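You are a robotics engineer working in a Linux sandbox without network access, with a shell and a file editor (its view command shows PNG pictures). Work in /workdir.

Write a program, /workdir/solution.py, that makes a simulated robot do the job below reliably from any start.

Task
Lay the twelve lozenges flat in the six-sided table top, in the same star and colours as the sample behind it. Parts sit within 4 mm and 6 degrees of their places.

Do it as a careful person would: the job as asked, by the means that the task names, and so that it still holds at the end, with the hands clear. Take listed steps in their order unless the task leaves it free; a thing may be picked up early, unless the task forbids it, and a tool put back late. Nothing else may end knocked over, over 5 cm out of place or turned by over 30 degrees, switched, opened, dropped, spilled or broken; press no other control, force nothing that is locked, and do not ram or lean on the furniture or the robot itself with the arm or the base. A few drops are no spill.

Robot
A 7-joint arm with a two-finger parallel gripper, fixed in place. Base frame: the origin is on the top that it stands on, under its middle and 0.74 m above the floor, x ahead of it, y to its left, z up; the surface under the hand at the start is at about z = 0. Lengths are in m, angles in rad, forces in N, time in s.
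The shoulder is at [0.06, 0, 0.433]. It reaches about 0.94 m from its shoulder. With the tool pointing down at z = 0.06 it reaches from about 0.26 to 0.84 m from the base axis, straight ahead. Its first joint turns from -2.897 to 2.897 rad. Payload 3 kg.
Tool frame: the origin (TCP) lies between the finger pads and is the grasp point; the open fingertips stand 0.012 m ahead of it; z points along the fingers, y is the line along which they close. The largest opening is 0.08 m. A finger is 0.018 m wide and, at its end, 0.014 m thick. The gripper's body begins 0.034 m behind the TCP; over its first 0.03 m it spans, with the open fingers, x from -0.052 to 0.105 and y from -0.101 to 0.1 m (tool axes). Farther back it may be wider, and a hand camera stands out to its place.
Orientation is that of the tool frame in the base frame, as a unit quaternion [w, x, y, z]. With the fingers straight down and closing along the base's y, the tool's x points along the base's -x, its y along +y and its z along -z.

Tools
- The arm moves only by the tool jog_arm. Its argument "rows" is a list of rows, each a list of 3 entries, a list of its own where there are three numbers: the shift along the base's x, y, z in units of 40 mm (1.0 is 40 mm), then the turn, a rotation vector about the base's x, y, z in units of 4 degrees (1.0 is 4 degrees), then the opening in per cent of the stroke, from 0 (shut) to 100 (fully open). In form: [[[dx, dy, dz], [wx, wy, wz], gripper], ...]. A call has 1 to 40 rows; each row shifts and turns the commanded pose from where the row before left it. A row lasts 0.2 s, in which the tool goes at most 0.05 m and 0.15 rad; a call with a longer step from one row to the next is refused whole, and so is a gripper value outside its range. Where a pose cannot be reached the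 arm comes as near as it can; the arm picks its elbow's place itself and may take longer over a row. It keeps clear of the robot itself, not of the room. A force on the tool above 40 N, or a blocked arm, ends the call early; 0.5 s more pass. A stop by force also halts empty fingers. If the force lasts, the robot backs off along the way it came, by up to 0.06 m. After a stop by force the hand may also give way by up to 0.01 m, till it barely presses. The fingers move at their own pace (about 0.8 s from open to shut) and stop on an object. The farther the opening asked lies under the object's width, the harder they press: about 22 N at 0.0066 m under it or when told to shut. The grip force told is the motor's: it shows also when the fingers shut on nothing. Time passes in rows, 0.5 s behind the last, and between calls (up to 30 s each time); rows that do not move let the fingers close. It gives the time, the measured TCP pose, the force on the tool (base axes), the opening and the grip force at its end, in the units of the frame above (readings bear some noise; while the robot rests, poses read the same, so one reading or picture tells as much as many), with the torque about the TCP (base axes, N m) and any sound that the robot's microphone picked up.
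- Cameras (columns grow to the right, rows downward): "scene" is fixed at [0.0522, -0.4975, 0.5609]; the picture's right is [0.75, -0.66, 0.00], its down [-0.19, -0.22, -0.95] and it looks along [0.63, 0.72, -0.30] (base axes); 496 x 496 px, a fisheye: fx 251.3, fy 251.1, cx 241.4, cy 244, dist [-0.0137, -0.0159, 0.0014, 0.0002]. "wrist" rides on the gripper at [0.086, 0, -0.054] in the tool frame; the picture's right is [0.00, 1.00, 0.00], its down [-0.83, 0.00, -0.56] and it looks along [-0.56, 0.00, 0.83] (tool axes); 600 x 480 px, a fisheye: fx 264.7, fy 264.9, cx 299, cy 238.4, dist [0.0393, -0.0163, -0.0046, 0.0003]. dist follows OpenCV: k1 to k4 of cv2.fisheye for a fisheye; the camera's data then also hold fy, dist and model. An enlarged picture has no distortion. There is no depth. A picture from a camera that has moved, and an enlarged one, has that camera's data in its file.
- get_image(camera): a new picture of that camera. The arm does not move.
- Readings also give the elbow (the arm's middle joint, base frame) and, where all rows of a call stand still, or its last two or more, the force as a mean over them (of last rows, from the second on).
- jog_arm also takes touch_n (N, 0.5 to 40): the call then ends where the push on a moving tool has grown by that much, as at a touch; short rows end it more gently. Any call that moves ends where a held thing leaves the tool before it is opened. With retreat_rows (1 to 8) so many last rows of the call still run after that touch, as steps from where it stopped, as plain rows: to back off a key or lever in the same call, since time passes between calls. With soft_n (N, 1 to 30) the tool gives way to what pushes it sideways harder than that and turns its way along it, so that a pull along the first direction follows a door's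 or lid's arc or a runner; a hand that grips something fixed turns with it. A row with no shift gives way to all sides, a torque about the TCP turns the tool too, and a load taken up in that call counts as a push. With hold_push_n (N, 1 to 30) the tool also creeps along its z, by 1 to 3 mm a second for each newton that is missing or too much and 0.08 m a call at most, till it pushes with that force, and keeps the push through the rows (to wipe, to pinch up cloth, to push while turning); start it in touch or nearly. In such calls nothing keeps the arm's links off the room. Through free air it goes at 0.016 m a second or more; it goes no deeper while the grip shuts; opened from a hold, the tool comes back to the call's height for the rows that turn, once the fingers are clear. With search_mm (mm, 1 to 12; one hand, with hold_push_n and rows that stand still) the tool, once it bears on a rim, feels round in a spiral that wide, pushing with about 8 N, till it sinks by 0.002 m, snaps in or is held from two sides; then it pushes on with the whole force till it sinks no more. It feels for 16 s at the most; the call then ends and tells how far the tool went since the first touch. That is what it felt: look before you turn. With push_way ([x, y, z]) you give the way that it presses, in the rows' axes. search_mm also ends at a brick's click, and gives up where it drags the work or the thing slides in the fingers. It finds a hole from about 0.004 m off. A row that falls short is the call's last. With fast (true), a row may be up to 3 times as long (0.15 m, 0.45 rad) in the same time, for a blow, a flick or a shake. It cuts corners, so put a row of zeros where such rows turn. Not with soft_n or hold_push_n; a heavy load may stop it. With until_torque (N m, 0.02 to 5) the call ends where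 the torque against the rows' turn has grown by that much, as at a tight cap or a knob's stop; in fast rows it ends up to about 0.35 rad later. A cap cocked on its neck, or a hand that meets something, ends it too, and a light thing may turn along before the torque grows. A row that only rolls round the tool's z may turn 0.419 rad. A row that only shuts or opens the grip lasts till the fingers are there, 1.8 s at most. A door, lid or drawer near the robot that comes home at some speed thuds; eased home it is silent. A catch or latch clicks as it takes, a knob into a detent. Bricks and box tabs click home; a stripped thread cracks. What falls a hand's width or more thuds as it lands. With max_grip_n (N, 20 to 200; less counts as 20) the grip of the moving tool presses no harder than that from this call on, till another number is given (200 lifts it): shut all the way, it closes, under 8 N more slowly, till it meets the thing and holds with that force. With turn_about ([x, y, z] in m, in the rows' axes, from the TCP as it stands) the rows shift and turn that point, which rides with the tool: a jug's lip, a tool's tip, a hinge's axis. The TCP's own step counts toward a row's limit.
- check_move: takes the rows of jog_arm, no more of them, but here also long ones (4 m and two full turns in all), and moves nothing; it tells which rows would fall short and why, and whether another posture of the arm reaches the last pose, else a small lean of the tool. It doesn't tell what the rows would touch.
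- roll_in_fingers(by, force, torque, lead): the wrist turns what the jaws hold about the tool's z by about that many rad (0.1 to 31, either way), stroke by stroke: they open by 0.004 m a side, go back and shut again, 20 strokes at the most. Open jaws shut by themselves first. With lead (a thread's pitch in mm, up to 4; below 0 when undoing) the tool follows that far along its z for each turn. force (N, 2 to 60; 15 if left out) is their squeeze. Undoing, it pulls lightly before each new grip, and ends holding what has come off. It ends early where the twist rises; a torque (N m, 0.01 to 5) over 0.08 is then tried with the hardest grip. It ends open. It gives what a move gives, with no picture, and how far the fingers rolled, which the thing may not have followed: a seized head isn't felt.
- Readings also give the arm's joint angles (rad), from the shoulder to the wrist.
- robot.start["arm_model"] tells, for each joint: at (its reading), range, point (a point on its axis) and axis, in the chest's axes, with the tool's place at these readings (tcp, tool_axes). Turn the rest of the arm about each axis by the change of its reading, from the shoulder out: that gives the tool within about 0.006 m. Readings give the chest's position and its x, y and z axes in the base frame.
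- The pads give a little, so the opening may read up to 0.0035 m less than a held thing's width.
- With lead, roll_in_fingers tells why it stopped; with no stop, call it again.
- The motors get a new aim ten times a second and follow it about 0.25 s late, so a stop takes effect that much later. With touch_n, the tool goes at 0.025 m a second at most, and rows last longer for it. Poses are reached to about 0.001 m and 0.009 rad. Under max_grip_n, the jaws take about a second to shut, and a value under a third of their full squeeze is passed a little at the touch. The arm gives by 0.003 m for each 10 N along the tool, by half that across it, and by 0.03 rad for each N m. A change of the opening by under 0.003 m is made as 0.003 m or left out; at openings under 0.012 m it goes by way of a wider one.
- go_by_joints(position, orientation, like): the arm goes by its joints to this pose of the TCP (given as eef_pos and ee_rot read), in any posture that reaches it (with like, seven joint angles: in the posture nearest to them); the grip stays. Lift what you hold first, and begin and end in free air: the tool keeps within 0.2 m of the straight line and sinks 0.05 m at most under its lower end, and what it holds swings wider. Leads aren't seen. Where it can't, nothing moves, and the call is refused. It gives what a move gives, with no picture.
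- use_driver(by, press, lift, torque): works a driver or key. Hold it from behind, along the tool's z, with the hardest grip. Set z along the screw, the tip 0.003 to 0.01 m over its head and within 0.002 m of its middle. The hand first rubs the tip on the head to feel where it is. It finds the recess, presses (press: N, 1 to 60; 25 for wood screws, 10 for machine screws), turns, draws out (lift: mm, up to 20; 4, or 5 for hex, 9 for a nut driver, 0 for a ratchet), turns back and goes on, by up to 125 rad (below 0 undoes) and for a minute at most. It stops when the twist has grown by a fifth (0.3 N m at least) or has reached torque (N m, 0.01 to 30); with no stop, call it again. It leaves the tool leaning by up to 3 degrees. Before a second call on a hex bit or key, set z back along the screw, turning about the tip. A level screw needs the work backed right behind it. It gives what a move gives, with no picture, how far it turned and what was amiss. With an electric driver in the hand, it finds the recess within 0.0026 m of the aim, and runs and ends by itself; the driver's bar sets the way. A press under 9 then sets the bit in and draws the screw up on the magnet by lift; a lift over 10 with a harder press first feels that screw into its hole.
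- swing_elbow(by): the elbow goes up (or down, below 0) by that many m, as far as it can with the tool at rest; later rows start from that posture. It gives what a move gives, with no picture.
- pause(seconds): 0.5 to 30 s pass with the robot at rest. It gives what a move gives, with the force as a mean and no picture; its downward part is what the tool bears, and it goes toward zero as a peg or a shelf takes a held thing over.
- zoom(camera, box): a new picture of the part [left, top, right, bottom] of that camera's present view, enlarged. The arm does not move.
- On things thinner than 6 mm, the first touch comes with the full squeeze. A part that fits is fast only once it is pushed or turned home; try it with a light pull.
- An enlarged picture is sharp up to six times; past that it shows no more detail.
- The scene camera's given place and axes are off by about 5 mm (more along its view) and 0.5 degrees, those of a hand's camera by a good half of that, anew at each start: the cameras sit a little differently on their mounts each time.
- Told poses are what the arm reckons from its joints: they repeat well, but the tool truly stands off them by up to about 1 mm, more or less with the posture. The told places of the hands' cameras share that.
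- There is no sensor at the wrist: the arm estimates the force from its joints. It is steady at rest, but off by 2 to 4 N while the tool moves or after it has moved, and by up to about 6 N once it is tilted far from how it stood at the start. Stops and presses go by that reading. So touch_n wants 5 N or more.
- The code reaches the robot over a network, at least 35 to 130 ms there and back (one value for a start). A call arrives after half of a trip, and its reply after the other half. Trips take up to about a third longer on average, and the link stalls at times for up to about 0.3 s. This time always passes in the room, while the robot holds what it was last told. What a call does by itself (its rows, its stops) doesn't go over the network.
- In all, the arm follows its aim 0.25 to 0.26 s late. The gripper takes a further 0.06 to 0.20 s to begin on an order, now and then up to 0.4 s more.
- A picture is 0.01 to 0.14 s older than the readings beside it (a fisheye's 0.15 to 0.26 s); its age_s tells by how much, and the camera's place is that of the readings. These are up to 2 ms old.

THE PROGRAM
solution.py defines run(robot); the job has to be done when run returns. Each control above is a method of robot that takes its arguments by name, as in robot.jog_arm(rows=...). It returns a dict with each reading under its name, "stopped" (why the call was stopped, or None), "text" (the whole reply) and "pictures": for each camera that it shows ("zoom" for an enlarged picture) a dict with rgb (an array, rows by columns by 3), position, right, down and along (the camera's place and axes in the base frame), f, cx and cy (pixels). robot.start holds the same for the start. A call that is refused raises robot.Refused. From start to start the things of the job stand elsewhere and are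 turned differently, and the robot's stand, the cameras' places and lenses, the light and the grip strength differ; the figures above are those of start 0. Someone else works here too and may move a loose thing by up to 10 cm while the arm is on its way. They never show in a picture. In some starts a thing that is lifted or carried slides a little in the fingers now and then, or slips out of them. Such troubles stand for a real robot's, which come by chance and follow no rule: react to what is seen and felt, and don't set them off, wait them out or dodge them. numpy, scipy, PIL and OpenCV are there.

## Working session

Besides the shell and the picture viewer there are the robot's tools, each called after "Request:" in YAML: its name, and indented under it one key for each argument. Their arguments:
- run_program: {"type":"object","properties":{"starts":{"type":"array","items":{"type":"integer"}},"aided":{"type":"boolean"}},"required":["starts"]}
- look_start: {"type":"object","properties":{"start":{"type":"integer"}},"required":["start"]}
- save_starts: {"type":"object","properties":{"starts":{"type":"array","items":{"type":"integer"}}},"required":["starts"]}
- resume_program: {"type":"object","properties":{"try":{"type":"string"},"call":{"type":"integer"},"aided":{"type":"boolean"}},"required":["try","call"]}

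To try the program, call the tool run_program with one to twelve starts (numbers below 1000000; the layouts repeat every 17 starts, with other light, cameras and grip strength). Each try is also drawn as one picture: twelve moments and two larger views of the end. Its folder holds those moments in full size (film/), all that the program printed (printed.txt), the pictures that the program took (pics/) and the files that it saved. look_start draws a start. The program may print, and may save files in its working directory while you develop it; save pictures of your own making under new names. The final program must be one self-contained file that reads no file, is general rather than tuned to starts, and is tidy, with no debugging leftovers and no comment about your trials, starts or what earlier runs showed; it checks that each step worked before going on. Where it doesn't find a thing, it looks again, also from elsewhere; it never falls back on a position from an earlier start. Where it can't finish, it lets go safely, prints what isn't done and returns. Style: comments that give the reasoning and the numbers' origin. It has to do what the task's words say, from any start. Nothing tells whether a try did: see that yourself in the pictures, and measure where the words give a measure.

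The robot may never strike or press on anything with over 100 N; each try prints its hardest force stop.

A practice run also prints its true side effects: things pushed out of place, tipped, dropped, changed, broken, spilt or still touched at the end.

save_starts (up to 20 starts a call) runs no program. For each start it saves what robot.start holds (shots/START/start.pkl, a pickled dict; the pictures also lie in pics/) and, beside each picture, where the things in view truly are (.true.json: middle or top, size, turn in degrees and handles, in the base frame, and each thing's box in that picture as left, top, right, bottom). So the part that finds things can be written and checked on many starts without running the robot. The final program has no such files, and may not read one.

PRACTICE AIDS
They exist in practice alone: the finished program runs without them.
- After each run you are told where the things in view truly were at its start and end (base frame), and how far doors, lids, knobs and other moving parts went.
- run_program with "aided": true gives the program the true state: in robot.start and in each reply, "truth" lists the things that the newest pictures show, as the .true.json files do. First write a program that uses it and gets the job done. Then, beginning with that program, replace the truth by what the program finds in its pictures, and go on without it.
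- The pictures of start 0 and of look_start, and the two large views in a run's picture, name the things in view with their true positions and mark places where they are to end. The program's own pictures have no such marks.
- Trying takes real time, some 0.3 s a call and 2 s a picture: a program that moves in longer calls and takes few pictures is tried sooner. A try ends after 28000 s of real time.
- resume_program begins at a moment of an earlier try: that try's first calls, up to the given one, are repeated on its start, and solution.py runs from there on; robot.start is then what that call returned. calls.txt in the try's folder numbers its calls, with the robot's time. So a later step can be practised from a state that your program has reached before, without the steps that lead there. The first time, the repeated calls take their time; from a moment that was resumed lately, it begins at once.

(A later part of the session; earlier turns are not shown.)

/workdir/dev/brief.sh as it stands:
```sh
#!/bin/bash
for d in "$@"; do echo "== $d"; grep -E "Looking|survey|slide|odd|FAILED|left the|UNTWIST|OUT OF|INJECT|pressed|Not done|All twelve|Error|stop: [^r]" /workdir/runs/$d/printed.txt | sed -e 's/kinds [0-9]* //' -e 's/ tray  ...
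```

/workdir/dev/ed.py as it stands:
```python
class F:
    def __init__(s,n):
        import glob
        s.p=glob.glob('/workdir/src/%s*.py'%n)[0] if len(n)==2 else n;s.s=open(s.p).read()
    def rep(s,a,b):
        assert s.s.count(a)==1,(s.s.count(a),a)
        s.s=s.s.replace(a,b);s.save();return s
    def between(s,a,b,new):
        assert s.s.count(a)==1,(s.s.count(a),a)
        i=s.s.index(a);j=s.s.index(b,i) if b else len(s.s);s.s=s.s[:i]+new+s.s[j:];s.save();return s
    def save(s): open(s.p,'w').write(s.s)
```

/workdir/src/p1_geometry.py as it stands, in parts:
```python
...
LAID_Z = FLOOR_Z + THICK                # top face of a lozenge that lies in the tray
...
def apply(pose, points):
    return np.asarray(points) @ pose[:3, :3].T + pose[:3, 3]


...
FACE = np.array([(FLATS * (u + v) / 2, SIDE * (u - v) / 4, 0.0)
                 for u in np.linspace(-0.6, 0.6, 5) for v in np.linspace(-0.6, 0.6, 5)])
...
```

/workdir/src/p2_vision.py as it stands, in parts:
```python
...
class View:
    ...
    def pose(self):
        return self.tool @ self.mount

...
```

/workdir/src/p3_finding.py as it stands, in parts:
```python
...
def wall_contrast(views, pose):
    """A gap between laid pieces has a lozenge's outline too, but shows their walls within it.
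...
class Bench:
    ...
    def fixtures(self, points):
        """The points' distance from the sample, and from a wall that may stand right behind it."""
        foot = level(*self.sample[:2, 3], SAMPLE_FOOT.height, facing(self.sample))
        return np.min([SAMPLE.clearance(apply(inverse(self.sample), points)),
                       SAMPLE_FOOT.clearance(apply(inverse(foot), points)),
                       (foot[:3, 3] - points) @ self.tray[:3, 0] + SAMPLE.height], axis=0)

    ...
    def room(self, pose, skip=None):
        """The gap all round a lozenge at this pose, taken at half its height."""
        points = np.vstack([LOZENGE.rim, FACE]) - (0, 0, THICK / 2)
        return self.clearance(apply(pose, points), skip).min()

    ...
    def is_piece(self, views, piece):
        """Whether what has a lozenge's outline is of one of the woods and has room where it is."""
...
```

Request:
run_program:
  starts: [8,10,11,16]
  aided: true

```text
start 8: the program ran to its end; ended at 703 s after 498 calls; force stops 0; side effects: none; picture: runs/018_start8/film.png
truly, at the start (base frame, m): maple lozenge middle [0.241, 0.349, 0.009], turned -75.0 degrees; maple lozenge middle [0.351, -0.148, 0.009], turned -18.0 degrees; maple lozenge middle [0.584, 0.475, 0.009], turned 161.0 degrees; maple lozenge middle [0.208, -0.318, 0.009], turned -130.0 degrees; maple lozenge middle [0.508, 0.342, 0.009], turned -113.0 degrees; maple lozenge middle [0.344, -0.256, 0.009], turned 5.0 degrees; walnut lozenge middle [0.358, 0.349, 0.009], turned -30.0 degrees; cherry lozenge middle [0.455, -0.17, 0.009], turned -93.0 degrees; walnut lozenge middle [0.191, -0.163, 0.009], turned -77.0 degrees; cherry lozenge middle [0.403, 0.507, 0.009], turned -66.0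 degrees; walnut lozenge middle [0.449, -0.313, 0.009], turned -89.0 degrees; cherry lozenge middle [0.239, 0.492, 0.009], turned -121.0 degrees; sample middle [0.629, 0.035, 0.144], turned -99.0 degrees; table top middle [0.355, 0.1, 0.01], turned -90.0 degrees
truly, at the end (base frame, m): maple lozenge middle [0.356, 0.007, 0.017], turned 180.0 degrees; maple lozenge middle [0.436, 0.148, 0.017], turned 120.0 degrees; maple lozenge middle [0.356, 0.194, 0.017], turned -180.0 degrees; maple lozenge middle [0.275, 0.054, 0.017], turned -60.0 degrees; maple lozenge middle [0.274, 0.147, 0.017], turned -120.0 degrees; maple lozenge middle [0.436, 0.054, 0.017], turned 60.0 degrees; walnut lozenge middle [0.383, 0.054, 0.017], turned 120.0 degrees; cherry lozenge middle [0.41, 0.101, 0.017], turned 0.0 degrees; walnut lozenge middle [0.382, 0.147, 0.017], turned -121.0 degrees; cherry lozenge middle [0.328, 0.054, 0.017], turned -120.0 degrees; walnut lozenge middle [0.301, 0.1, 0.017], turned 0.0 degrees; cherry lozenge middle [0.328, 0.146, 0.017], turned 120.0 degrees; table top middle [0.356, 0.101, 0.01], turned -90.0 degrees; sample middle [0.629, 0.035, 0.144], turned -99.0 degrees
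k #110 [0.3, 0.3, 0.0] yaw 0.4 sup [[1.0, 1.0]] T-est [0.3, -0.4, 0.5] yaw -0.5 tilt 0 anchor [0.0, 0.6, 1.0, -0.5, -0.9, 0.8] j [0.55, -0.04, 2.59]
take wood 1 r 0.210 az -51 roll 185 lean 6 tips [0.0, 0.0, -9.1] call 425 t=597 checks 95
    recheck #111 [0.9, 0.0, -0.1] yaw -0.2 sup [[1.0, 1.0]] T-est [-0.1, 0.3, 0.6] yaw -0.5 tilt 0  j [0.52, 0.01, 2.74]
    held #112 w 52.2 change [-0.6, -0.1, 0.3] [0.1, 0.5, 0.0] sup [[1.0, 1.0]] tilt 0.7 T-est [0.7, -0.1, 0.8] yaw -0.5 tilt 0 
  lay cell 7 off 0.0 room 1.2 call 433
    held #113 w 52.2 change [-0.2, 0.1, 0.2] [0.0, 0.0, -0.1] sup [[1.0, 1.0]] tilt 0.4 T-est [0.5, -1.4, 0.2] yaw -0.4 tilt 1 anchor [-0.1, 0.1, 1.1, 0.1, -2.5, -0.8]
    held #114 w 52.2 change [0.2, 0.0, -0.1] [0.0, 0.1, -0.0] sup [[1.0, 1.0]] tilt 0.2 T-est [0.7, -1.1, -0.1] yaw -0.1 tilt 1 anchor [0.0, 0.2, 1.0, 0.7, -3.0, -2.4]
      release miss [-0.1, 0.2, 0.3, 3.9, 2.9, -2.6] z 39.4
    recheck #115 [-0.5, 1.4, 0.1] yaw -1.6 sup [[0.8, 0.95]] T-est [0.3, -2.1, 0.4] yaw 0.5 tilt 0 anchor [-0.3, 0.1, 1.1, -0.6, -1.4, -0.2] j [0.56, -0.0, 2.7]
take wood 2 r 0.430 az -23 roll -40 lean -0 tips [0.0, 0.0, -10.0] call 446 t=623 checks 99
    recheck #116 [-0.0, 1.3, -0.0] yaw 0.3 sup [[1.0, 1.0]] T-est [-0.0, -1.3, 0.5] yaw -0.3 tilt 0  j [0.57, -0.04, 2.51]
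    held #117 w 52.2 change [-1.1, 0.2, 1.1] [-0.0, -0.1, -0.1] sup [[1.0, 1.0]] tilt 0.2 T-est [0.2, 0.2, 1.1] yaw -0.4 tilt 0 
  lay cell 6 off 0.0 room 0.9 call 454
    held #118 w 52.0 change [-0.2, -0.0, 3.9] [0.0, 0.7, 0.1] sup [[1.0, 1.0]] tilt 0.3 T-est [0.5, -0.8, 0.1] yaw 0.2 tilt 0 anchor [-0.2, 0.4, 1.0, -1.1, -0.4, -1.2]
    held #119 w 52.0 change [0.1, 0.0, -0.1] [0.1, -0.0, 0.1] sup [[1.0, 1.0]] tilt 0.2 T-est [0.7, 0.2, -0.3] yaw -0.1 tilt 0 anchor [0.1, 0.2, 1.0, 0.9, -1.2, -0.1]
      release miss [0.4, 0.5, -0.1, -1.7, 2.1, 0.7] z 37.9
    recheck #120 [0.5, 0.6, 0.1] yaw -0.5 sup [[0.8, 0.95]] T-est [0.2, -0.5, 0.4] yaw 0.4 tilt 0 anchor [-0.1, 0.1, 0.9, -1.4, -1.0, 0.1] j [0.52, -0.02, 2.72]
survey 0 pics 121-131 call 494 t=690 pieces 12 [6, 3, 3] kinds 000000212121 open 0 minsup 0.89 tray [355.1, 100.8] 0.11 mount [2.3, -1.3, -2.9, -2.6, -2.2, -4.0] real 41
   cells 0:0.7/0.2 1:0.4/0.1 2:0.6/0.2 3:0.1/0.2 4:0.4/-0.3 5:0.6/0.2 6:1.5/-0.4 7:0.8/-0.4 8:1.8/-0.2 9:2.0/-0.4 10:1.0/-0.1 11:1.1/-0.2
     swing [-0.08, 0.14, 0.38, 2.71, -0.11, 0.54, 0.08] [-0.08, 0.14, 0.38, 2.71, -0.11, 0.54, 0.08]
All twelve lozenges lie in their places.
end t=703 calls 498 pics 132

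start 10: the program ran to its end; ended at 1141 s after 806 calls; force stops 0; side effects: none; picture: runs/018_start10/film.png
truly, at the start (base frame, m): maple lozenge middle [0.184, 0.396, 0.009], turned -80.0 degrees; maple lozenge middle [0.35, -0.1, 0.009], turned -25.0 degrees; maple lozenge middle [0.52, 0.566, 0.009], turned -113.0 degrees; maple lozenge middle [0.215, -0.26, 0.009], turned -98.0 degrees; maple lozenge middle [0.569, 0.338, 0.009], turned -125.0 degrees; maple lozenge middle [0.326, -0.257, 0.009], turned -3.0 degrees; walnut lozenge middle [0.341, 0.389, 0.009], turned -6.0 degrees; cherry lozenge middle [0.481, -0.091, 0.009], turned -82.0 degrees; walnut lozenge middle [0.193, -0.102, 0.009], turned -120.0 degrees; cherry lozenge middle [0.348, 0.497, 0.009], turned 3.0 degrees; walnut lozenge middle [0.562, -0.236, 0.009], turned -108.0 degrees; cherry lozenge middle [0.183, 0.525, 0.009], turned -92.0 degrees; table top middle [0.355, 0.15, 0.01], turned -90.0 degrees
truly, at the end (base frame, m): maple lozenge middle [0.273, 0.197, 0.017], turned -120.0 degrees; maple lozenge middle [0.354, 0.056, 0.017], turned 0.0 degrees; maple lozenge middle [0.354, 0.244, 0.017], turned -180.0 degrees; maple lozenge middle [0.273, 0.103, 0.017], turned -60.0 degrees; maple lozenge middle [0.435, 0.104, 0.017], turned -120.0 degrees; maple lozenge middle [0.435, 0.197, 0.017], turned 120.0 degrees; walnut lozenge middle [0.3, 0.151, 0.017], turned 1.0 degrees; cherry lozenge middle [0.408, 0.151, 0.017], turned -180.0 degrees; walnut lozenge middle [0.38, 0.197, 0.017], turned -120.0 degrees; cherry lozenge middle [0.327, 0.103, 0.017], turned 60.0 degrees; walnut lozenge middle [0.381, 0.104, 0.017], turned -60.0 degrees; cherry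 lozenge middle [0.327, 0.197, 0.017], turned 121.0 degrees; table top middle [0.354, 0.15, 0.01], turned -90.0 degrees; sample middle [0.664, 0.035, 0.144], turned -100.0 degrees
 tilt 0.4 T-est [-1.0, -0.3, -0.2] yaw 0.5 tilt 0 
  lay cell 1 off 275.1 room 8.5 call 714
     swing [0.51, 0.55, -0.48, 2.98, 0.1, 0.13, -0.6] [0.14, 0.48, -0.44, 2.92, -0.84, 0.23, 0.06]
     [call 717] stop: row 24: the held thing left the tool; the command [0.1737, 0.431, 0.0996] [-0.4, 1.5, 0.9] 0.0007 [0.89, 0.55, 0.37, 2.35, -0.54, 0.55, 0.16]
Looking again: the move was cut short.
     swing [0.73, 0.28, 0.5, 2.69, -0.34, 0.48, 0.24] [0.73, 0.28, 0.5, 2.69, -0.34, 0.48, 0.24]
survey 0 pics 190-200 call 748 t=1056 pieces 12 [6, 3, 3] kinds 000000212121 open 1 minsup 0.87 tray [354.4, 150.0] 0.01 mount [-2.2, 1.7, 6.2, -1.4, -1.3, -2.2] real 33
   cells 0:0.5/-0.2 1:0.4/0.2 2:0.6/0.2 3:0.1/0.1 4:0.3/-0.4 5:0.9/0.2 6:0.6/-0.4 8:1.5/0.7 9:1.2/0.4 10:1.4/-0.0 11:0.9/-0.5
take wood 1 r 0.473 az 76 roll -5 lean -0 tips [0.0, 0.0, -10.0] call 751 t=1056 checks 168
     swing [-0.08, 0.15, 0.52, 2.71, -0.16, 0.55, 0.11] [-0.08, 0.15, 0.52, 2.71, -0.16, 0.55, 0.11]
    recheck #201 [-0.0, 0.3, 0.1] yaw 0.2 sup [[1.0, 1.0]] T-est [-1.0, -0.2, 0.4] yaw -0.1 tilt 0  j [0.67, 0.35, 2.32]
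    held #202 w 52.2 change [-1.0, -0.3, 0.4] [-0.1, 0.4, 0.1] sup [[1.0, 1.0]] tilt 0.5 T-est [-0.5, -0.5, -0.2] yaw 0.0 tilt 1 
  lay cell 7 off 0.0 room 0.8 call 760
     swing [0.85, 0.67, 0.34, 2.32, -0.88, 0.27, 0.72] [0.95, 0.65, 0.26, 2.34, -0.74, 0.22, 0.63]
    held #203 w 52.2 change [0.5, 0.2, -0.5] [-0.1, 0.5, 0.2] sup [[1.0, 1.0]] tilt 0.6 T-est [-1.1, 0.4, -1.4] yaw 0.0 tilt 0 anchor [-0.1, 0.0, -0.5, 0.6, -1.3, 1.4]
    held #204 w 52.2 change [0.2, -0.3, 0.3] [-0.1, -0.6, -0.0] sup [[1.0, 1.0]] tilt 0.4 T-est [-1.0, 0.0, 0.6] yaw -0.1 tilt 1 anchor [0.1, 0.4, -0.8, 0.4, 0.7, 1.1]
      release miss [-0.3, 0.2, 0.1, -0.1, 2.7, 2.4] z 40.1
    recheck #205 [0.7, 1.0, 0.1] yaw 0.9 sup [[1.0, 1.0]] T-est [-2.1, -0.9, 0.4] yaw -0.9 tilt 0 anchor [0.0, 0.3, -0.5, -0.1, -1.1, 1.0] j [0.54, -0.06, 2.63]
     swing [-0.03, 0.28, 0.5, 2.69, -0.34, 0.48, 0.25] [-0.03, 0.28, 0.5, 2.69, -0.34, 0.48, 0.25]
survey 0 pics 206-216 call 802 t=1129 pieces 12 [6, 3, 3] kinds 000000212121 open 0 minsup 0.87 tray [354.0, 149.7] -0.08 mount [-1.9, 2.1, 7.3, -0.0, -2.0, -1.8] real 32
   cells 0:0.5/-0.2 1:0.5/0.3 2:0.5/0.2 3:0.1/0.1 4:0.4/-0.4 5:1.0/0.2 6:0.6/-0.1 7:1.4/-0.2 8:1.8/0.1 9:1.3/0.5 10:1.5/0.1 11:0.8/-0.6
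     swing [-0.44, 0.21, 0.84, 2.7, -0.33, 0.57, 0.23] [0.0, 0.15, 0.44, 2.71, -0.14, 0.55, 0.09]
All twelve lozenges lie in their places.
end t=1141 calls 806 pics 217

start 11: the program ran to its end; ended at 811 s after 590 calls; force stops 0; side effects: none; picture: runs/018_start11/film.png
truly, at the start (base frame, m): maple lozenge middle [0.229, 0.346, 0.009], turned -61.0 degrees; maple lozenge middle [0.35, -0.15, 0.009], turned -25.0 degrees; maple lozenge middle [0.558, 0.489, 0.009], turned -145.0 degrees; maple lozenge middle [0.198, -0.306, 0.009], turned -117.0 degrees; maple lozenge middle [0.463, 0.343, 0.009], turned -92.0 degrees; maple lozenge middle [0.327, -0.302, 0.009], turned -13.0 degrees; walnut lozenge middle [0.353, 0.35, 0.009], turned -18.0 degrees; cherry lozenge middle [0.457, -0.183, 0.009], turned -92.0 degrees; walnut lozenge middle [0.196, -0.149, 0.009], turned -93.0 degrees; cherry lozenge middle [0.367, 0.48, 0.009], turned -16.0 degrees; walnut lozenge middle [0.553, -0.213, 0.009], turned -76.0 degrees; cherry lozenge middle [0.116, 0.423, 0.009], turned -96.0 degrees; sample middle [0.657, 0.207, 0.144], turned -89.0 degrees; table top middle [0.355, 0.1, 0.01], turned -90.0 degrees
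truly, at the end (base frame, m): maple lozenge middle [0.435, 0.053, 0.017], turned -120.0 degrees; maple lozenge middle [0.436, 0.147, 0.017], turned 120.0 degrees; maple lozenge middle [0.273, 0.054, 0.017], turned 120.0 degrees; maple lozenge middle [0.355, 0.194, 0.017], turned 0.0 degrees; maple lozenge middle [0.355, 0.007, 0.017], turned 180.0 degrees; maple lozenge middle [0.274, 0.147, 0.017], turned 60.0 degrees; walnut lozenge middle [0.382, 0.053, 0.017], turned 120.0 degrees; cherry lozenge middle [0.327, 0.147, 0.017], turned -59.0 degrees; walnut lozenge middle [0.382, 0.148, 0.016], turned -120.0 degrees; cherry lozenge middle [0.409, 0.101, 0.017], turned 0.0 degrees; walnut lozenge middle [0.3, 0.1, 0.017], turned 0.0 degrees; cherry lozenge middle [0.328, 0.055, 0.017], turned -120.0 degrees; table top middle [0.355, 0.1, 0.01], turned -90.0 degrees; sample middle [0.657, 0.207, 0.144], turned -89.0 degrees
.17, -0.24, 0.12]
    recheck #134 [0.5, 0.5, -0.1] yaw 0.4 sup [[1.0, 1.0]] T-est [-0.2, -0.3, 0.6] yaw -0.2 tilt 0  j [0.5, -0.12, 2.86]
    held #135 w 52.1 change [-1.8, -0.0, 1.4] [0.1, 0.6, 0.2] sup [[1.0, 1.0]] tilt 1.0 T-est [0.6, -0.9, 0.4] yaw -0.0 tilt 0 
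  lay cell 7 off 0.0 room 0.6 call 523
    held #136 w 52.1 change [-0.2, -0.1, 0.1] [0.0, 0.0, 0.0] sup [[1.0, 1.0]] tilt 0.1 T-est [0.0, -0.2, 0.1] yaw 0.4 tilt 1 anchor [-0.3, -0.2, 0.8, 0.7, -0.6, -0.4]
    held #137 w 52.1 change [0.1, 0.0, 0.0] [-0.0, -0.1, 0.0] sup [[1.0, 1.0]] tilt 0.1 T-est [-0.4, -0.0, 0.0] yaw 0.5 tilt 0 anchor [0.2, -0.3, 0.9, 1.2, -0.6, -1.5]
      release miss [0.0, 0.3, 0.0, -0.3, 1.1, -4.3] z 39.9
    recheck #138 [0.7, 1.4, 0.1] yaw -0.7 sup [[1.0, 1.0]] T-est [-0.6, -1.2, 0.4] yaw 0.9 tilt 0 anchor [0.1, -0.1, 1.1, 3.2, -1.3, -0.8] j [0.66, 0.23, 2.47]
slide by 35.0 tilt 37 call 534
take wood 2 r 0.571 az 57 roll -43 lean -0 tips [0.0, 0.0, -10.0] call 536 t=731 checks 120
    recheck #139 [-0.9, -0.9, 0.0] yaw -0.4 sup [[1.0, 1.0]] T-est [-0.1, 0.2, 0.4] yaw 0.4 tilt 0  j [0.8, 0.35, 2.01]
    held #140 w 52.1 change [-0.7, -0.1, 1.2] [0.0, 0.5, -0.1] sup [[1.0, 1.0]] tilt 0.4 T-est [-1.2, 0.6, 0.6] yaw 0.3 tilt 0 
  lay cell 6 off 0.0 room 0.8 call 544
     swing [0.61, 0.79, 0.34, 2.02, -0.61, 0.42, 1.18] [0.71, 0.77, 0.25, 2.04, -0.47, 0.39, 1.09]
    held #141 w 52.1 change [0.0, 0.0, 0.0] [-0.1, -0.2, -0.0] sup [[1.0, 1.0]] tilt 0.2 T-est [-0.7, 0.5, -0.5] yaw 0.2 tilt 0 anchor [-0.2, -0.1, 1.0, -0.8, -0.6, 1.3]
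    held #142 w 52.1 change [0.3, -0.0, -0.2] [0.0, 0.1, -0.1] sup [[1.0, 1.0]] tilt 0.3 T-est [-0.2, 0.3, -0.5] yaw 0.2 tilt 0 anchor [-0.4, -0.0, 0.9, -1.0, 0.1, 0.6]
      release miss [-1.1, 0.7, -0.5, -6.2, -1.9, 0.1] z 37.6
    recheck #143 [0.6, 0.9, 0.1] yaw -0.4 sup [[0.8, 0.95]] T-est [-0.5, 0.3, 0.4] yaw 0.6 tilt 0 anchor [0.1, -0.5, 0.7, 0.0, -1.8, 1.1] j [0.53, -0.11, 2.64]
     swing [-0.37, 0.29, 0.56, 2.68, -0.38, 0.49, 0.27] [0.08, 0.24, 0.18, 2.69, -0.1, 0.46, 0.07]
survey 0 pics 144-154 call 586 t=799 pieces 12 [6, 3, 3] kinds 000000212121 open 0 minsup 0.89 tray [354.8, 99.8] -0.33 mount [1.7, -1.8, -1.6, 1.8, -2.3, 1.2] real 42
   cells 0:0.4/0.1 1:0.5/0.2 2:0.4/0.3 3:0.2/0.1 4:1.0/-0.5 5:0.6/0.5 6:0.8/0.5 7:1.7/-0.2 8:1.5/0.3 9:1.8/-0.1 10:1.2/-1.1 11:0.8/-0.2
     swing [-0.2, 0.16, 0.5, 2.71, -0.16, 0.54, 0.11] [-0.2, 0.16, 0.5, 2.71, -0.16, 0.54, 0.11]
All twelve lozenges lie in their places.
end t=811 calls 590 pics 155

start 16: the program ran to its end; ended at 783 s after 550 calls; force stops 0; side effects: none; picture: runs/018_start16/film.png
truly, at the start (base frame, m): maple lozenge middle [0.141, 0.319, 0.009], turned -93.0 degrees; maple lozenge middle [0.345, -0.09, 0.009], turned -86.0 degrees; maple lozenge middle [0.467, 0.568, 0.009], turned -104.0 degrees; maple lozenge middle [0.219, -0.239, 0.009], turned -88.0 degrees; maple lozenge middle [0.505, 0.39, 0.009], turned -122.0 degrees; maple lozenge middle [0.32, -0.257, 0.009], turned -90.0 degrees; walnut lozenge middle [0.343, 0.384, 0.009], turned -4.0 degrees; cherry lozenge middle [0.443, -0.12, 0.009], turned -106.0 degrees; walnut lozenge middle [0.21, -0.111, 0.009], turned -101.0 degrees; cherry lozenge middle [0.348, 0.546, 0.009], turned -9.0 degrees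; walnut lozenge middle [0.457, -0.259, 0.009], turned -95.0 degrees; cherry lozenge middle [0.196, 0.564, 0.009], turned -134.0 degrees; table top middle [0.355, 0.15, 0.01], turned -90.0 degrees; sample middle [0.664, 0.061, 0.144], turned -94.0 degrees
truly, at the end (base frame, m): maple lozenge middle [0.435, 0.197, 0.017], turned 120.0 degrees; maple lozenge middle [0.354, 0.244, 0.017], turned 0.0 degrees; maple lozenge middle [0.273, 0.196, 0.017], turned -120.0 degrees; maple lozenge middle [0.273, 0.103, 0.017], turned -60.0 degrees; maple lozenge middle [0.435, 0.105, 0.017], turned -120.0 degrees; maple lozenge middle [0.354, 0.057, 0.017], turned 0.0 degrees; walnut lozenge middle [0.3, 0.149, 0.017], turned 0.0 degrees; cherry lozenge middle [0.327, 0.103, 0.017], turned -120.0 degrees; walnut lozenge middle [0.381, 0.197, 0.017], turned 60.0 degrees; cherry lozenge middle [0.408, 0.151, 0.017], turned 1.0 degrees; walnut lozenge middle [0.382, 0.103, 0.017], turned 120.0 degrees; cherry lozenge middle [0.327, 0.195, 0.017], turned 120.0 degrees; table top middle [0.354, 0.15, 0.01], turned -90.0 degrees; sample middle [0.664, 0.061, 0.144], turned -94.0 degrees
0.2 tilt 0 anchor [-0.7, -0.5, -0.5, -0.6, -2.4, -2.5]
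      release miss [-0.3, 0.0, 0.6, -0.4, -2.6, -3.4] z 39.7
    recheck #123 [-0.1, 0.8, 0.0] yaw -0.4 sup [[1.0, 1.0]] T-est [0.0, 0.3, 0.5] yaw 1.5 tilt 0 anchor [-0.6, -0.3, -0.3, 0.0, -1.2, -0.7] j [0.53, -0.03, 2.66]
take wood 1 r 0.197 az -38 roll -32 lean 10 tips [8.7, 5.0, -11.1] call 479 t=680 checks 111
    recheck #124 [0.3, -0.9, 0.0] yaw -0.1 sup [[1.0, 1.0]] T-est [-0.1, 0.4, 0.4] yaw -0.2 tilt 0  j [0.48, 0.17, 3.04]
    held #125 w 52.4 change [-0.2, -0.3, -1.1] [-0.1, -0.1, 0.1] sup [[1.0, 1.0]] tilt 0.1 T-est [-0.6, 0.3, -0.5] yaw -0.2 tilt 0 
  lay cell 4 off 331.5 room 8.5 call 487
    held #126 w 52.4 change [-0.2, -0.1, 0.9] [0.1, -1.5, -0.2] sup [[1.0, 1.0]] tilt 1.5 T-est [-0.8, 0.9, -0.4] yaw 0.1 tilt 2 
      release miss [0.3, -0.4, 0.8, 4.0, -1.5, 1.4] z 18.0
    recheck #127 [-0.2, -0.2, 0.1] yaw -0.1 sup [[1.0, 1.0]] T-est [0.0, 0.3, 0.4] yaw 0.1 tilt 0  j [0.66, 0.14, 2.19]
take wood 1 r 0.474 az -33 roll -57 lean -0 tips [0.0, 0.0, -10.0] call 497 t=703 checks 115
    recheck #128 [-1.0, -0.0, 0.0] yaw 0.5 sup [[1.0, 1.0]] T-est [1.0, 0.3, 0.4] yaw -0.4 tilt 0  j [0.61, -0.05, 2.38]
    held #129 w 52.4 change [-0.5, -0.3, 0.4] [-0.1, -0.3, 0.1] sup [[1.0, 1.0]] tilt 0.4 T-est [0.6, 0.9, -0.5] yaw -0.3 tilt 0 
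  lay cell 7 off 0.0 room 0.6 call 505
    held #130 w 52.4 change [0.2, 0.2, -0.7] [-0.1, 1.2, 0.4] sup [[1.0, 1.0]] tilt 1.2 T-est [-0.2, -0.5, -1.1] yaw 0.6 tilt 1 anchor [-0.6, -0.0, -0.5, -0.3, -1.2, -2.6]
    held #131 w 52.4 change [-0.1, -0.1, 0.1] [-0.1, -0.0, 0.1] sup [[1.0, 1.0]] tilt 0.3 T-est [-0.2, -0.4, -0.2] yaw 0.3 tilt 1 anchor [-0.6, -0.3, -0.5, 0.8, -1.6, -2.8]
      release miss [-0.4, -0.0, 0.4, -5.2, -0.1, 1.8] z 40.2
    recheck #132 [0.2, 0.6, 0.0] yaw 0.7 sup [[1.0, 1.0]] T-est [-0.3, -0.4, 0.5] yaw -0.6 tilt 0 anchor [-0.6, -0.3, -0.4, -0.7, -1.4, -0.0] j [0.53, -0.05, 2.67]
     swing [0.17, 0.26, 0.33, 2.69, -0.21, 0.46, 0.15] [0.17, 0.26, 0.33, 2.69, -0.21, 0.47, 0.15]
survey 0 pics 133-143 call 546 t=770 pieces 12 [6, 3, 3] kinds 000000212121 open 0 minsup 0.98 tray [354.2, 150.2] -0.02 mount [-0.1, -2.4, -0.4, -1.7, -5.5, 7.1] real 41
   cells 0:0.5/0.5 1:0.6/0.4 2:1.0/0.1 3:0.1/0.1 4:1.0/-0.2 5:1.9/0.4 6:1.1/0.7 7:1.6/0.4 8:1.4/0.3 9:1.8/-0.2 10:1.2/-0.1 11:0.8/0.5
     swing [-0.23, 0.18, 0.65, 2.7, -0.22, 0.56, 0.15] [-0.23, 0.18, 0.65, 2.7, -0.22, 0.56, 0.15]
All twelve lozenges lie in their places.
end t=783 calls 550 pics 144
```

```bash
cd /workdir; dev/brief.sh 018_start8 018_start10 018_start11 018_start16
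```

```text
== 018_start8
survey 0 pics 0-10 call 28 t=40 pieces 12 [6, 3, 3] open 12 minsup 1.00
     [call 38] stop: row 3: the held thing left the tool;  [0.5906, 0.4758, 0.0696] [0.5, -0.5, -2.2] 0.0311 [0.6, 1.1, 0.17, 1.28, -0.
    held #11 FAILED w 0.0311 sup [[1.0, 1.0]]
Looking again: the fingers do not hold a lozenge.
survey 0 pics 12-22 call 69 t=104 pieces 12 [6, 3, 3] open 12 minsup 0.94
INJECTED SLIP 1 rows before the end
Looking again: the move was cut short.
survey 0 pics 65-75 call 290 t=378 pieces 12 [6, 3, 3] open 3 minsup 0.91
INJECTED SLIP 4 rows before the end
Looking again: the move was cut short.
survey 0 pics 78-88 call 333 t=444 pieces 13 [7, 3, 3] open 3 minsup 0.85
   odd piece wood 1 [385.2, 121.7, 33.7] yaw 124.7 tilt 21.2 sup 0.92 T-est [0.7, -0.1, -0.8] yaw 0.3 tilt 22
   odd piece wood 0 [381.9, 53.0, 26.9] yaw 119.2 tilt 2.6 sup 0.85 T-est [53.4, -0.3, -1.4] yaw -59.2 tilt 0
slide by 35.0 tilt 21 call 333
      pressed: wanted [35.5, 5.3] went [35.0, 5.5, 2.8] force [0.8, -2.6, 8.0]
Looking again: a lozenge is not where it was expected.
survey 1 pics 91-101 call 377 t=522 pieces 12 [6, 3, 3] open 3 minsup 0.86
   odd piece wood 1 [394.8, 123.6, 35.5] yaw 125.6 tilt 28.5 sup 0.86 T-est [0.2, -0.3, -0.0] yaw 0.4 tilt 28
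survey 0 pics 121-131 call 494 t=690 pieces 12 [6, 3, 3] open 0 minsup 0.89
All twelve lozenges lie in their places.
== 018_start10
survey 0 pics 0-10 call 28 t=39 pieces 12 [6, 3, 3] open 12 minsup 0.91
     [call 192] stop: row 3: the held thing left the tool;  [0.1833, 0.5247, 0.0692] [-0.5, 1.5, -0.3] 0.0148 [1.3, 0.7, 0.03, 2.17, -0
    held #46 FAILED w 0.0148 sup [[1.0, 1.0]]
Looking again: the fingers do not hold a lozenge.
survey 0 pics 47-57 call 222 t=265 pieces 12 [6, 3, 3] open 5 minsup 0.95
     [call 232] stop: row 3: the held thing left the tool;  [0.1933, 0.5239, 0.0702] [-0.6, 1.4, 0.0] 0.0222 [1.18, 0.7, 0.11, 2.16, -0
    held #58 FAILED w 0.0222 sup [[1.0, 1.0]]
Looking again: the fingers do not hold a lozenge.
survey 1 pics 59-69 call 263 t=326 pieces 12 [6, 3, 3] open 5 minsup 0.95
INJECTED SLIP 3 rows before the end
Looking again: the move was cut short.
survey 2 pics 72-83 call 309 t=397 pieces 12 [6, 3, 3] open 5 minsup 0.90
   odd piece wood 2 [371.9, 128.7, 33.2] yaw 57.9 tilt 20.4 sup 1.00 T-est [-0.4, -0.1, -0.2] yaw 0.1 tilt 20
Looking again: a lozenge is not where it was expected.
survey 3 pics 88-99 call 360 t=484 pieces 12 [6, 3, 3] open 5 minsup 0.95
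INJECTED SLIP 1 rows before the end
Looking again: the move was cut short.
survey 4 pics 102-113 call 406 t=556 pieces 12 [6, 3, 3] open 5 minsup 0.86
   odd piece wood 2 [329.6, 103.7, 32.6] yaw 60.0 tilt 19.5 sup 0.96 T-est [-0.7, 0.2, 0.4] yaw 0.0 tilt 20
INJECTED SLIP 2 rows before the end
Looking again: the move was cut short.
survey 0 pics 125-135 call 491 t=678 pieces 12 [6, 3, 3] open 4 minsup 0.81
   odd piece wood 2 [335.8, 195.1, 33.5] yaw 125.9 tilt 20.9 sup 1.00 T-est [0.0, 1.1, 0.4] yaw 0.1 tilt 22
Looking again: the fingers did not get down beside the lozenge.
survey 1 pics 137-147 call 529 t=752 pieces 12 [6, 3, 3] open 4 minsup 0.81
   odd piece wood 2 [335.9, 195.4, 33.7] yaw 126.0 tilt 20.9 sup 0.99 T-est [-0.1, 0.8, 0.3] yaw 0.0 tilt 22
INJECTED SLIP 3 rows before the end
Looking again: the move was cut short.
survey 0 pics 168-178 call 656 t=928 pieces 12 [6, 3, 3] open 2 minsup 0.86
   odd piece wood 2 [401.5, 168.2, 42.6] yaw 6.9 tilt 1.4 sup 0.97 T-est [-0.5, -0.0, -0.1] yaw 0.1 tilt 0
     [call 717] stop: row 24: the held thing left the tool; the command [0.1737, 0.431, 0.0996] [-0.4, 1.5, 0.9] 0.0007 [0.89, 0.55, 0.
Looking again: the move was cut short.
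survey 0 pics 190-200 call 748 t=1056 pieces 12 [6, 3, 3] open 1 minsup 0.87
survey 0 pics 206-216 call 802 t=1129 pieces 12 [6, 3, 3] open 0 minsup 0.87
All twelve lozenges lie in their places.
== 018_start11
survey 0 pics 0-10 call 28 t=40 pieces 12 [6, 3, 3] open 12 minsup 1.00
slide by 3.5 tilt 0 call 50
      pressed: wanted [-4.6, -3.5] went [-2.8, -2.1, -0.2] force [5.5, 3.4, 7.4]
Looking again: a lozenge is not where it was expected.
survey 0 pics 39-49 call 187 t=227 pieces 12 [6, 3, 3] open 7 minsup 0.96
INJECTED SLIP 2 rows before the end
Looking again: the move was cut short.
survey 0 pics 67-77 call 299 t=370 pieces 12 [6, 3, 3] open 4 minsup 0.76
   odd piece wood 2 [332.8, 147.9, 33.8] yaw 122.7 tilt 20.4 sup 1.00 T-est [-0.2, 0.5, -0.8] yaw 0.3 tilt 22
INJECTED SLIP 3 rows before the end
Looking again: the move was cut short.
survey 1 pics 84-94 call 361 t=468 pieces 12 [6, 3, 3] open 4 minsup 0.94
   odd piece wood 2 [360.0, 131.1, 25.1] yaw 147.9 tilt 0.0 sup 1.00 T-est [-0.0, -0.1, 0.4] yaw 0.1 tilt 0
slide by 35.7 tilt 0 call 361
      pressed: wanted [-33.1, 16.7] went [-31.9, 16.4, 0.0] force [3.9, -5.3, 10.3]
Looking again: a lozenge is not where it was expected.
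survey 0 pics 97-107 call 403 t=534 pieces 12 [6, 3, 3] open 4 minsup 0.97
   odd piece wood 2 [342.4, 139.5, 25.2] yaw 133.3 tilt 0.0 sup 1.00 T-est [-0.4, 0.5, 0.3] yaw -0.3 tilt 0
slide by 16.3 tilt 0 call 403
      pressed: wanted [-15.8, 7.7] went [-14.9, 7.1, -0.1] force [4.8, -1.0, 8.5]
INJECTED SLIP 5 rows before the end
Looking again: the move was cut short.
survey 1 pics 112-122 call 457 t=612 pieces 13 [7, 3, 3] open 3 minsup 0.86
   odd piece wood 1 [394.4, 171.4, 42.0] yaw 136.5 tilt 1.0 sup 1.00 T-est [-0.5, 0.6, 0.5] yaw 0.5 tilt 0
   odd piece wood 0 [574.4, 181.2, 51.8] yaw 105.2 tilt 36.6 sup 0.86 T-est [-133.4, -33.5, -27.9] yaw 14.8 tilt 0
slide by 35.0 tilt 37 call 476
slide by 35.0 tilt 37 call 498
slide by 1.5 tilt 0 call 499
      pressed: wanted [-2.0, 1.8] went [-1.3, 1.4, -0.3] force [2.0, -3.0, 8.5]
slide by 35.0 tilt 37 call 511
slide by 35.0 tilt 37 call 534
survey 0 pics 144-154 call 586 t=799 pieces 12 [6, 3, 3] open 0 minsup 0.89
All twelve lozenges lie in their places.
== 018_start16
survey 0 pics 0-10 call 28 t=41 pieces 12 [6, 3, 3] open 12 minsup 1.00
INJECTED SLIP 3 rows before the end
Looking again: the move was cut short.
survey 0 pics 53-63 call 248 t=315 pieces 12 [6, 3, 3] open 3 minsup 0.97
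INJECTED SLIP 3 rows before the end
Looking again: the move was cut short.
survey 0 pics 66-76 call 290 t=384 pieces 12 [6, 3, 3] open 3 minsup 0.96
   odd piece wood 1 [394.2, 85.4, 42.1] yaw 117.7 tilt 0.5 sup 1.00 T-est [0.8, 0.5, 0.4] yaw 0.3 tilt 0
     [call 321] stop: row 14: the held thing left the tool; the command [0.4369, -0.052, 0.0696] [-0.4, -2.1, 1.1] 0.0109 [-0.16, 0.53,
Looking again: the move was cut short.
survey 1 pics 83-93 call 351 t=492 pieces 12 [6, 3, 3] open 3 minsup 0.95
slide by 2.0 tilt 0 call 352
      pressed: wanted [3.1, -0.3] went [2.0, 1.5, -0.1] force [-5.5, -1.3, 10.1]
INJECTED SLIP 3 rows before the end
Looking again: the move was cut short.
survey 2 pics 98-109 call 410 t=580 pieces 12 [6, 3, 3] open 3 minsup 0.87
   odd piece wood 1 [389.5, 99.2, 36.4] yaw 117.7 tilt 23.4 sup 0.90 T-est [1.1, -0.4, -1.6] yaw -0.7 tilt 26
survey 0 pics 133-143 call 546 t=770 pieces 12 [6, 3, 3] open 0 minsup 0.98
All twelve lozenges lie in their places.
```

```bash
cd /workdir/dev && python - <<'EOF'
from ed import F
p=F('p3')
p.rep('''                and self.room(pose) > -0.003 and self.fixtures(pose[:3, 3]) > 0
''','''                and self.room(pose) > -0.003 and self.fixtures(apply(pose, FACE)).min() > 0
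''')
p.rep('''            return not piece.is_flat or wall_contrast(views, pose) < 0.85
''','''            return pose[2, 3] > LAID_Z + 0.005 or wall_contrast(views, pose) < 0.85
''')
p.rep('''                if piece.support > support and self.is_piece(views, piece):
''','''                if is_short() and piece.support > support and self.is_piece(views, piece):
''')
p.rep('''        def add(seeds, sigma, support=0.0):
''','''        def is_short():
            return len(self.pieces) < len(self.cells)

        def add(seeds, sigma, support=0.0):
''')
p.rep('''            if len(self.pieces) >= len(self.cells):
                return []
''','''            if not is_short():
                return []
''')
EOF
grep -A9 "survey 2 pics 72" ../runs/018_start10/printed.txt | cut -c1-190; grep -B4 "did not get down" ../runs/018_start10/printed.txt | cut -c1-190
export OMP_NUM_THREADS=1 OPENBLAS_NUM_THREADS=1; time python t_all.py 018_start8:3,4 018_start11:2,5 018_start10:3,5,6,7,8 018_start16:2,4 017_start2:3,4,5,6,7 2>&1 | tail -60
```

```text
survey 2 pics 72-83 call 309 t=397 pieces 12 [6, 3, 3] kinds 000000212121 open 5 minsup 0.90 tray [354.2, 150.3] 0.04 mount [-2.6, 2.0, 5.2, -1.6, 0.3, -2.3] real 73
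   odd piece wood 2 [371.9, 128.7, 33.2] yaw 57.9 tilt 20.4 sup 1.00 T-est [-0.4, -0.1, -0.2] yaw 0.1 tilt 20
   cells 0:0.5/-0.0 1:0.4/-0.1 2:0.5/0.3 3:0.2/0.0 4:1.2/-0.4 5:1.2/0.3 9:1.2/0.2
take wood 2 r 0.334 az 21 roll 69 lean -3 tips [-8.7, -5.0, -13.0] call 311 t=397 checks 67
    recheck #84 [0.3, 0.1, -0.1] yaw -0.1 sup [[1.0, 1.0]] T-est [-0.6, -0.2, -0.2] yaw 0.2 tilt 20 anchor [0.7, -0.5, -1.4, 1.5, -0.3, -0.0] j [0.66, -0.66, 2.78]
    held #85 w 52.2 change [-1.3, -0.0, -0.2] [0.1, -0.4, -0.0] sup [[1.0, 1.0]] tilt 20.4 T-est [0.3, -1.2, -1.6] yaw -0.2 tilt 21 
  lay cell 4 off 315.8 room 8.5 call 319
     swing [1.3, 0.66, -0.66, 2.78, -0.32, -0.1, -0.52] [0.73, 0.52, -0.33, 2.61, -1.48, 0.2, 0.35]
    held #86 w 52.2 change [0.2, 0.0, 0.1] [0.1, 0.2, -0.0] sup [[1.0, 1.0]] tilt 0.3 T-est [-0.7, 0.6, -1.6] yaw -0.3 tilt 0 
     [call 325] stop: row 11: the force on the tool changed by as much  [0.4336, -0.2411, 0.0177] [-0.7, 1.8, 0.5] 0.0522 [-0.67, 0.75, 0.02, 2.38, -0.4, 0.02, 0.26]
   cells 0:0.6/-0.3 1:0.3/-0.2 2:0.3/0.2 3:0.1/0.1 4:0.2/-0.2 5:1.1/0.1 9:0.8/1.2 10:1.0/-0.4
take wood 2 r 0.341 az 37 roll 56 lean -12 tips [8.7, -5.0, -2.6] call 493 t=678 checks 105
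    recheck #136 [-0.4, -0.4, 0.2] yaw -0.1 sup [[1.0, 1.0]] T-est [0.3, 1.4, 0.2] yaw 0.2 tilt 22 anchor [-1.6, -0.8, 2.0, 1.0, -2.3, 1.3] j [0.6, -0.31, 2.85]
     [call 498] stop: row 10: the force on the tool changed by as much  [0.3336, 0.2045, 0.0458] [-0.9, -0.2, 1.2] 0.0629 [0.7, 0.71, -0.06, 2.79, -0.07, -0.56, -0.9]
Looking again: the fingers did not get down beside the lozenge.
018_start8 3 n=12/12  sup bench 0.99 tray 0.92 uneven 0.18 tone 1.17 19s
    odd w1 [385. 122.  34.] yaw 125 tilt 21 sup 0.92 uneven 0.10 tone 0.39 err 1 truetilt 22
018_start8 4 n=12/12  sup bench 1.00 tray 0.86 uneven 0.17 tone 1.21 27s
    odd w1 [395. 124.  35.] yaw 126 tilt 28 sup 0.86 uneven 0.10 tone 0.45 err 0 truetilt 28
018_start11 2 n=12/12  sup bench 1.00 tray 0.76 uneven 0.16 tone 1.02 25s
    odd w2 [333. 148.  34.] yaw 123 tilt 20 sup 1.00 uneven 0.09 tone 0.63 err 1 truetilt 22
018_start11 5 n=11/12  sup bench 1.00 tray 0.88 uneven 0.18 tone 1.01 47s
    odd w1 [394. 171.  42.] yaw 137 tilt 1 sup 1.00 uneven 0.08 tone 0.35 err 1 truetilt 0
    GHOST w0 [574. 181.  52.] yaw 105 tilt 37 sup 0.86 uneven 0.11 tone 1.47 err 140 truetilt 0
    MISSED maple lozenge [0.436, 0.147, 0.017] 0
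    MISSED maple lozenge [0.355, 0.194, 0.017] 0
018_start10 3 n=12/12  sup bench 0.90 tray 0.93 uneven 0.13 tone 0.89 24s
    odd w2 [372. 129.  33.] yaw 58 tilt 20 sup 1.00 uneven 0.10 tone 0.55 err 0 truetilt 20
018_start10 5 n=11/12  sup bench 0.92 tray 0.94 uneven 0.12 tone 1.04 44s
    odd w2 [330. 104.  33.] yaw 60 tilt 19 sup 0.96 uneven 0.10 tone 1.04 err 1 truetilt 20
    MISSED maple lozenge [0.273, 0.103, 0.017] 0
018_start10 6 n=12/12  sup bench 1.00 tray 0.81 uneven 0.22 tone 0.94 38s
    odd w2 [336. 195.  34.] yaw 126 tilt 21 sup 1.00 uneven 0.09 tone 0.24 err 1 truetilt 22
018_start10 7 n=12/12  sup bench 1.00 tray 0.81 uneven 0.27 tone 0.89 37s
    odd w2 [336. 195.  34.] yaw 126 tilt 21 sup 0.99 uneven 0.11 tone 0.22 err 1 truetilt 22
018_start10 8 n=11/12  sup bench 1.00 tray 0.86 uneven 0.21 tone 0.79 39s
    odd w2 [402. 168.  43.] yaw 7 tilt 1 sup 0.97 uneven 0.14 tone 0.45 err 0 truetilt 0
    MISSED maple lozenge [0.435, 0.197, 0.017] 0
018_start16 2 n=11/12  sup bench 1.00 tray 0.96 uneven 0.18 tone 0.74 50s
    odd w1 [394.  85.  42.] yaw 118 tilt 0 sup 1.00 uneven 0.15 tone 0.65 err 1 truetilt 0
    MISSED maple lozenge [0.433, 0.104, 0.017] 0
018_start16 4 n=11/12  sup bench 1.00 tray 0.87 uneven 0.15 tone 0.73 40s
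    odd w1 [390.  99.  36.] yaw 118 tilt 23 sup 0.90 uneven 0.15 tone 0.39 err 2 truetilt 26
    MISSED maple lozenge [0.435, 0.105, 0.017] 0
017_start2 3 n=11/12  sup bench 1.00 tray 0.97 uneven 0.16 tone 1.33 50s
    odd w1 [279. 317.  42.] yaw -14 tilt 0 sup 1.00 uneven 0.11 tone 0.43 err 1 truetilt 0
    MISSED maple lozenge [0.273, 0.296, 0.017] 0
017_start2 4 n=11/12  sup bench 0.93 tray 0.92 uneven 0.15 tone 1.30 46s
    odd w1 [298. 262.  35.] yaw 3 tilt 27 sup 0.93 uneven 0.13 tone 0.72 err 0 truetilt 29
    MISSED maple lozenge [0.273, 0.296, 0.017] 0
017_start2 5 n=11/12  sup bench 0.97 tray 0.94 uneven 0.15 tone 1.37 43s
    odd w1 [275. 294.  42.] yaw 170 tilt 1 sup 1.00 uneven 0.12 tone 0.51 err 1 truetilt 0
    MISSED maple lozenge [0.273, 0.297, 0.017] 0
017_start2 6 n=11/12  sup bench 1.00 tray 0.90 uneven 0.15 tone 1.20 52s
    odd w1 [299. 253.  34.] yaw 8 tilt 21 sup 0.99 uneven 0.14 tone 0.67 err 1 truetilt 21
    MISSED maple lozenge [0.273, 0.297, 0.017] 0
017_start2 7 n=12/12  sup bench 1.00 tray 0.92 uneven 0.19 tone 1.53 27s
    odd w1 [435. 122.  33.] yaw 115 tilt 20 sup 1.00 uneven 0.19 tone 1.53 err 1 truetilt 20
real	6m25.942s
user	9m26.178s
sys	0m1.588s
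```

```bash
cd /workdir; ls; ls src dev runs | head -80; cat dev/build.sh; wc -l src/*
```

```text
dev
pics
runs
shots
solution.py
src
start0
dev:
base.py
brief.sh
build.sh
cal.pkl
cal0.py
col.npy
e_drag.py
e_elbow.py
ed.py
held_new.py
kin.py
lib.py
rl.py
t22.py
t_a.py
t_all.py
t_b.py
t_c.py
t_col.py
t_col2.py
t_col3.py
t_feat.py
t_held.py
t_loz.py
t_reach.py
t_reach2.py
t_sample.py
t_stock.py
t_tray.py
wrap.py

runs:
002_start2
003_start2
004_start7
005_start10
005_start11
005_start17
005_start18
005_start19
005_start20
005_start21
005_start22
005_start23
005_start7
005_start8
005_start9
006_start12
006_start13
006_start14
006_start15
006_start16
007_start14
008_start3
009_start3
010_start3
011_start3
011_start7
012_start3
013_start0
013_start14
013_start2
013_start6
014_start0
014_start14
014_start2
014_start6
015_start0
016_start0
017_start2
018_start10
018_start11
018_start16
018_start8

src:
p1_geometry.py
p2_vision.py
p3_finding.py
#!/bin/bash
cd /workdir
if [ "$1" = final ]; then cat src/p*.py > solution.py; else cat src/p*.py dev/wrap.py $1 > solution.py; fi
python -c "import solution" && wc -l solution.py; rm -rf __pycache__
  157 src/p1_geometry.py
  274 src/p2_vision.py
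  319 src/p3_finding.py
  134 src/p4_arm.py
  519 src/p5_job.py
 1403 total
```

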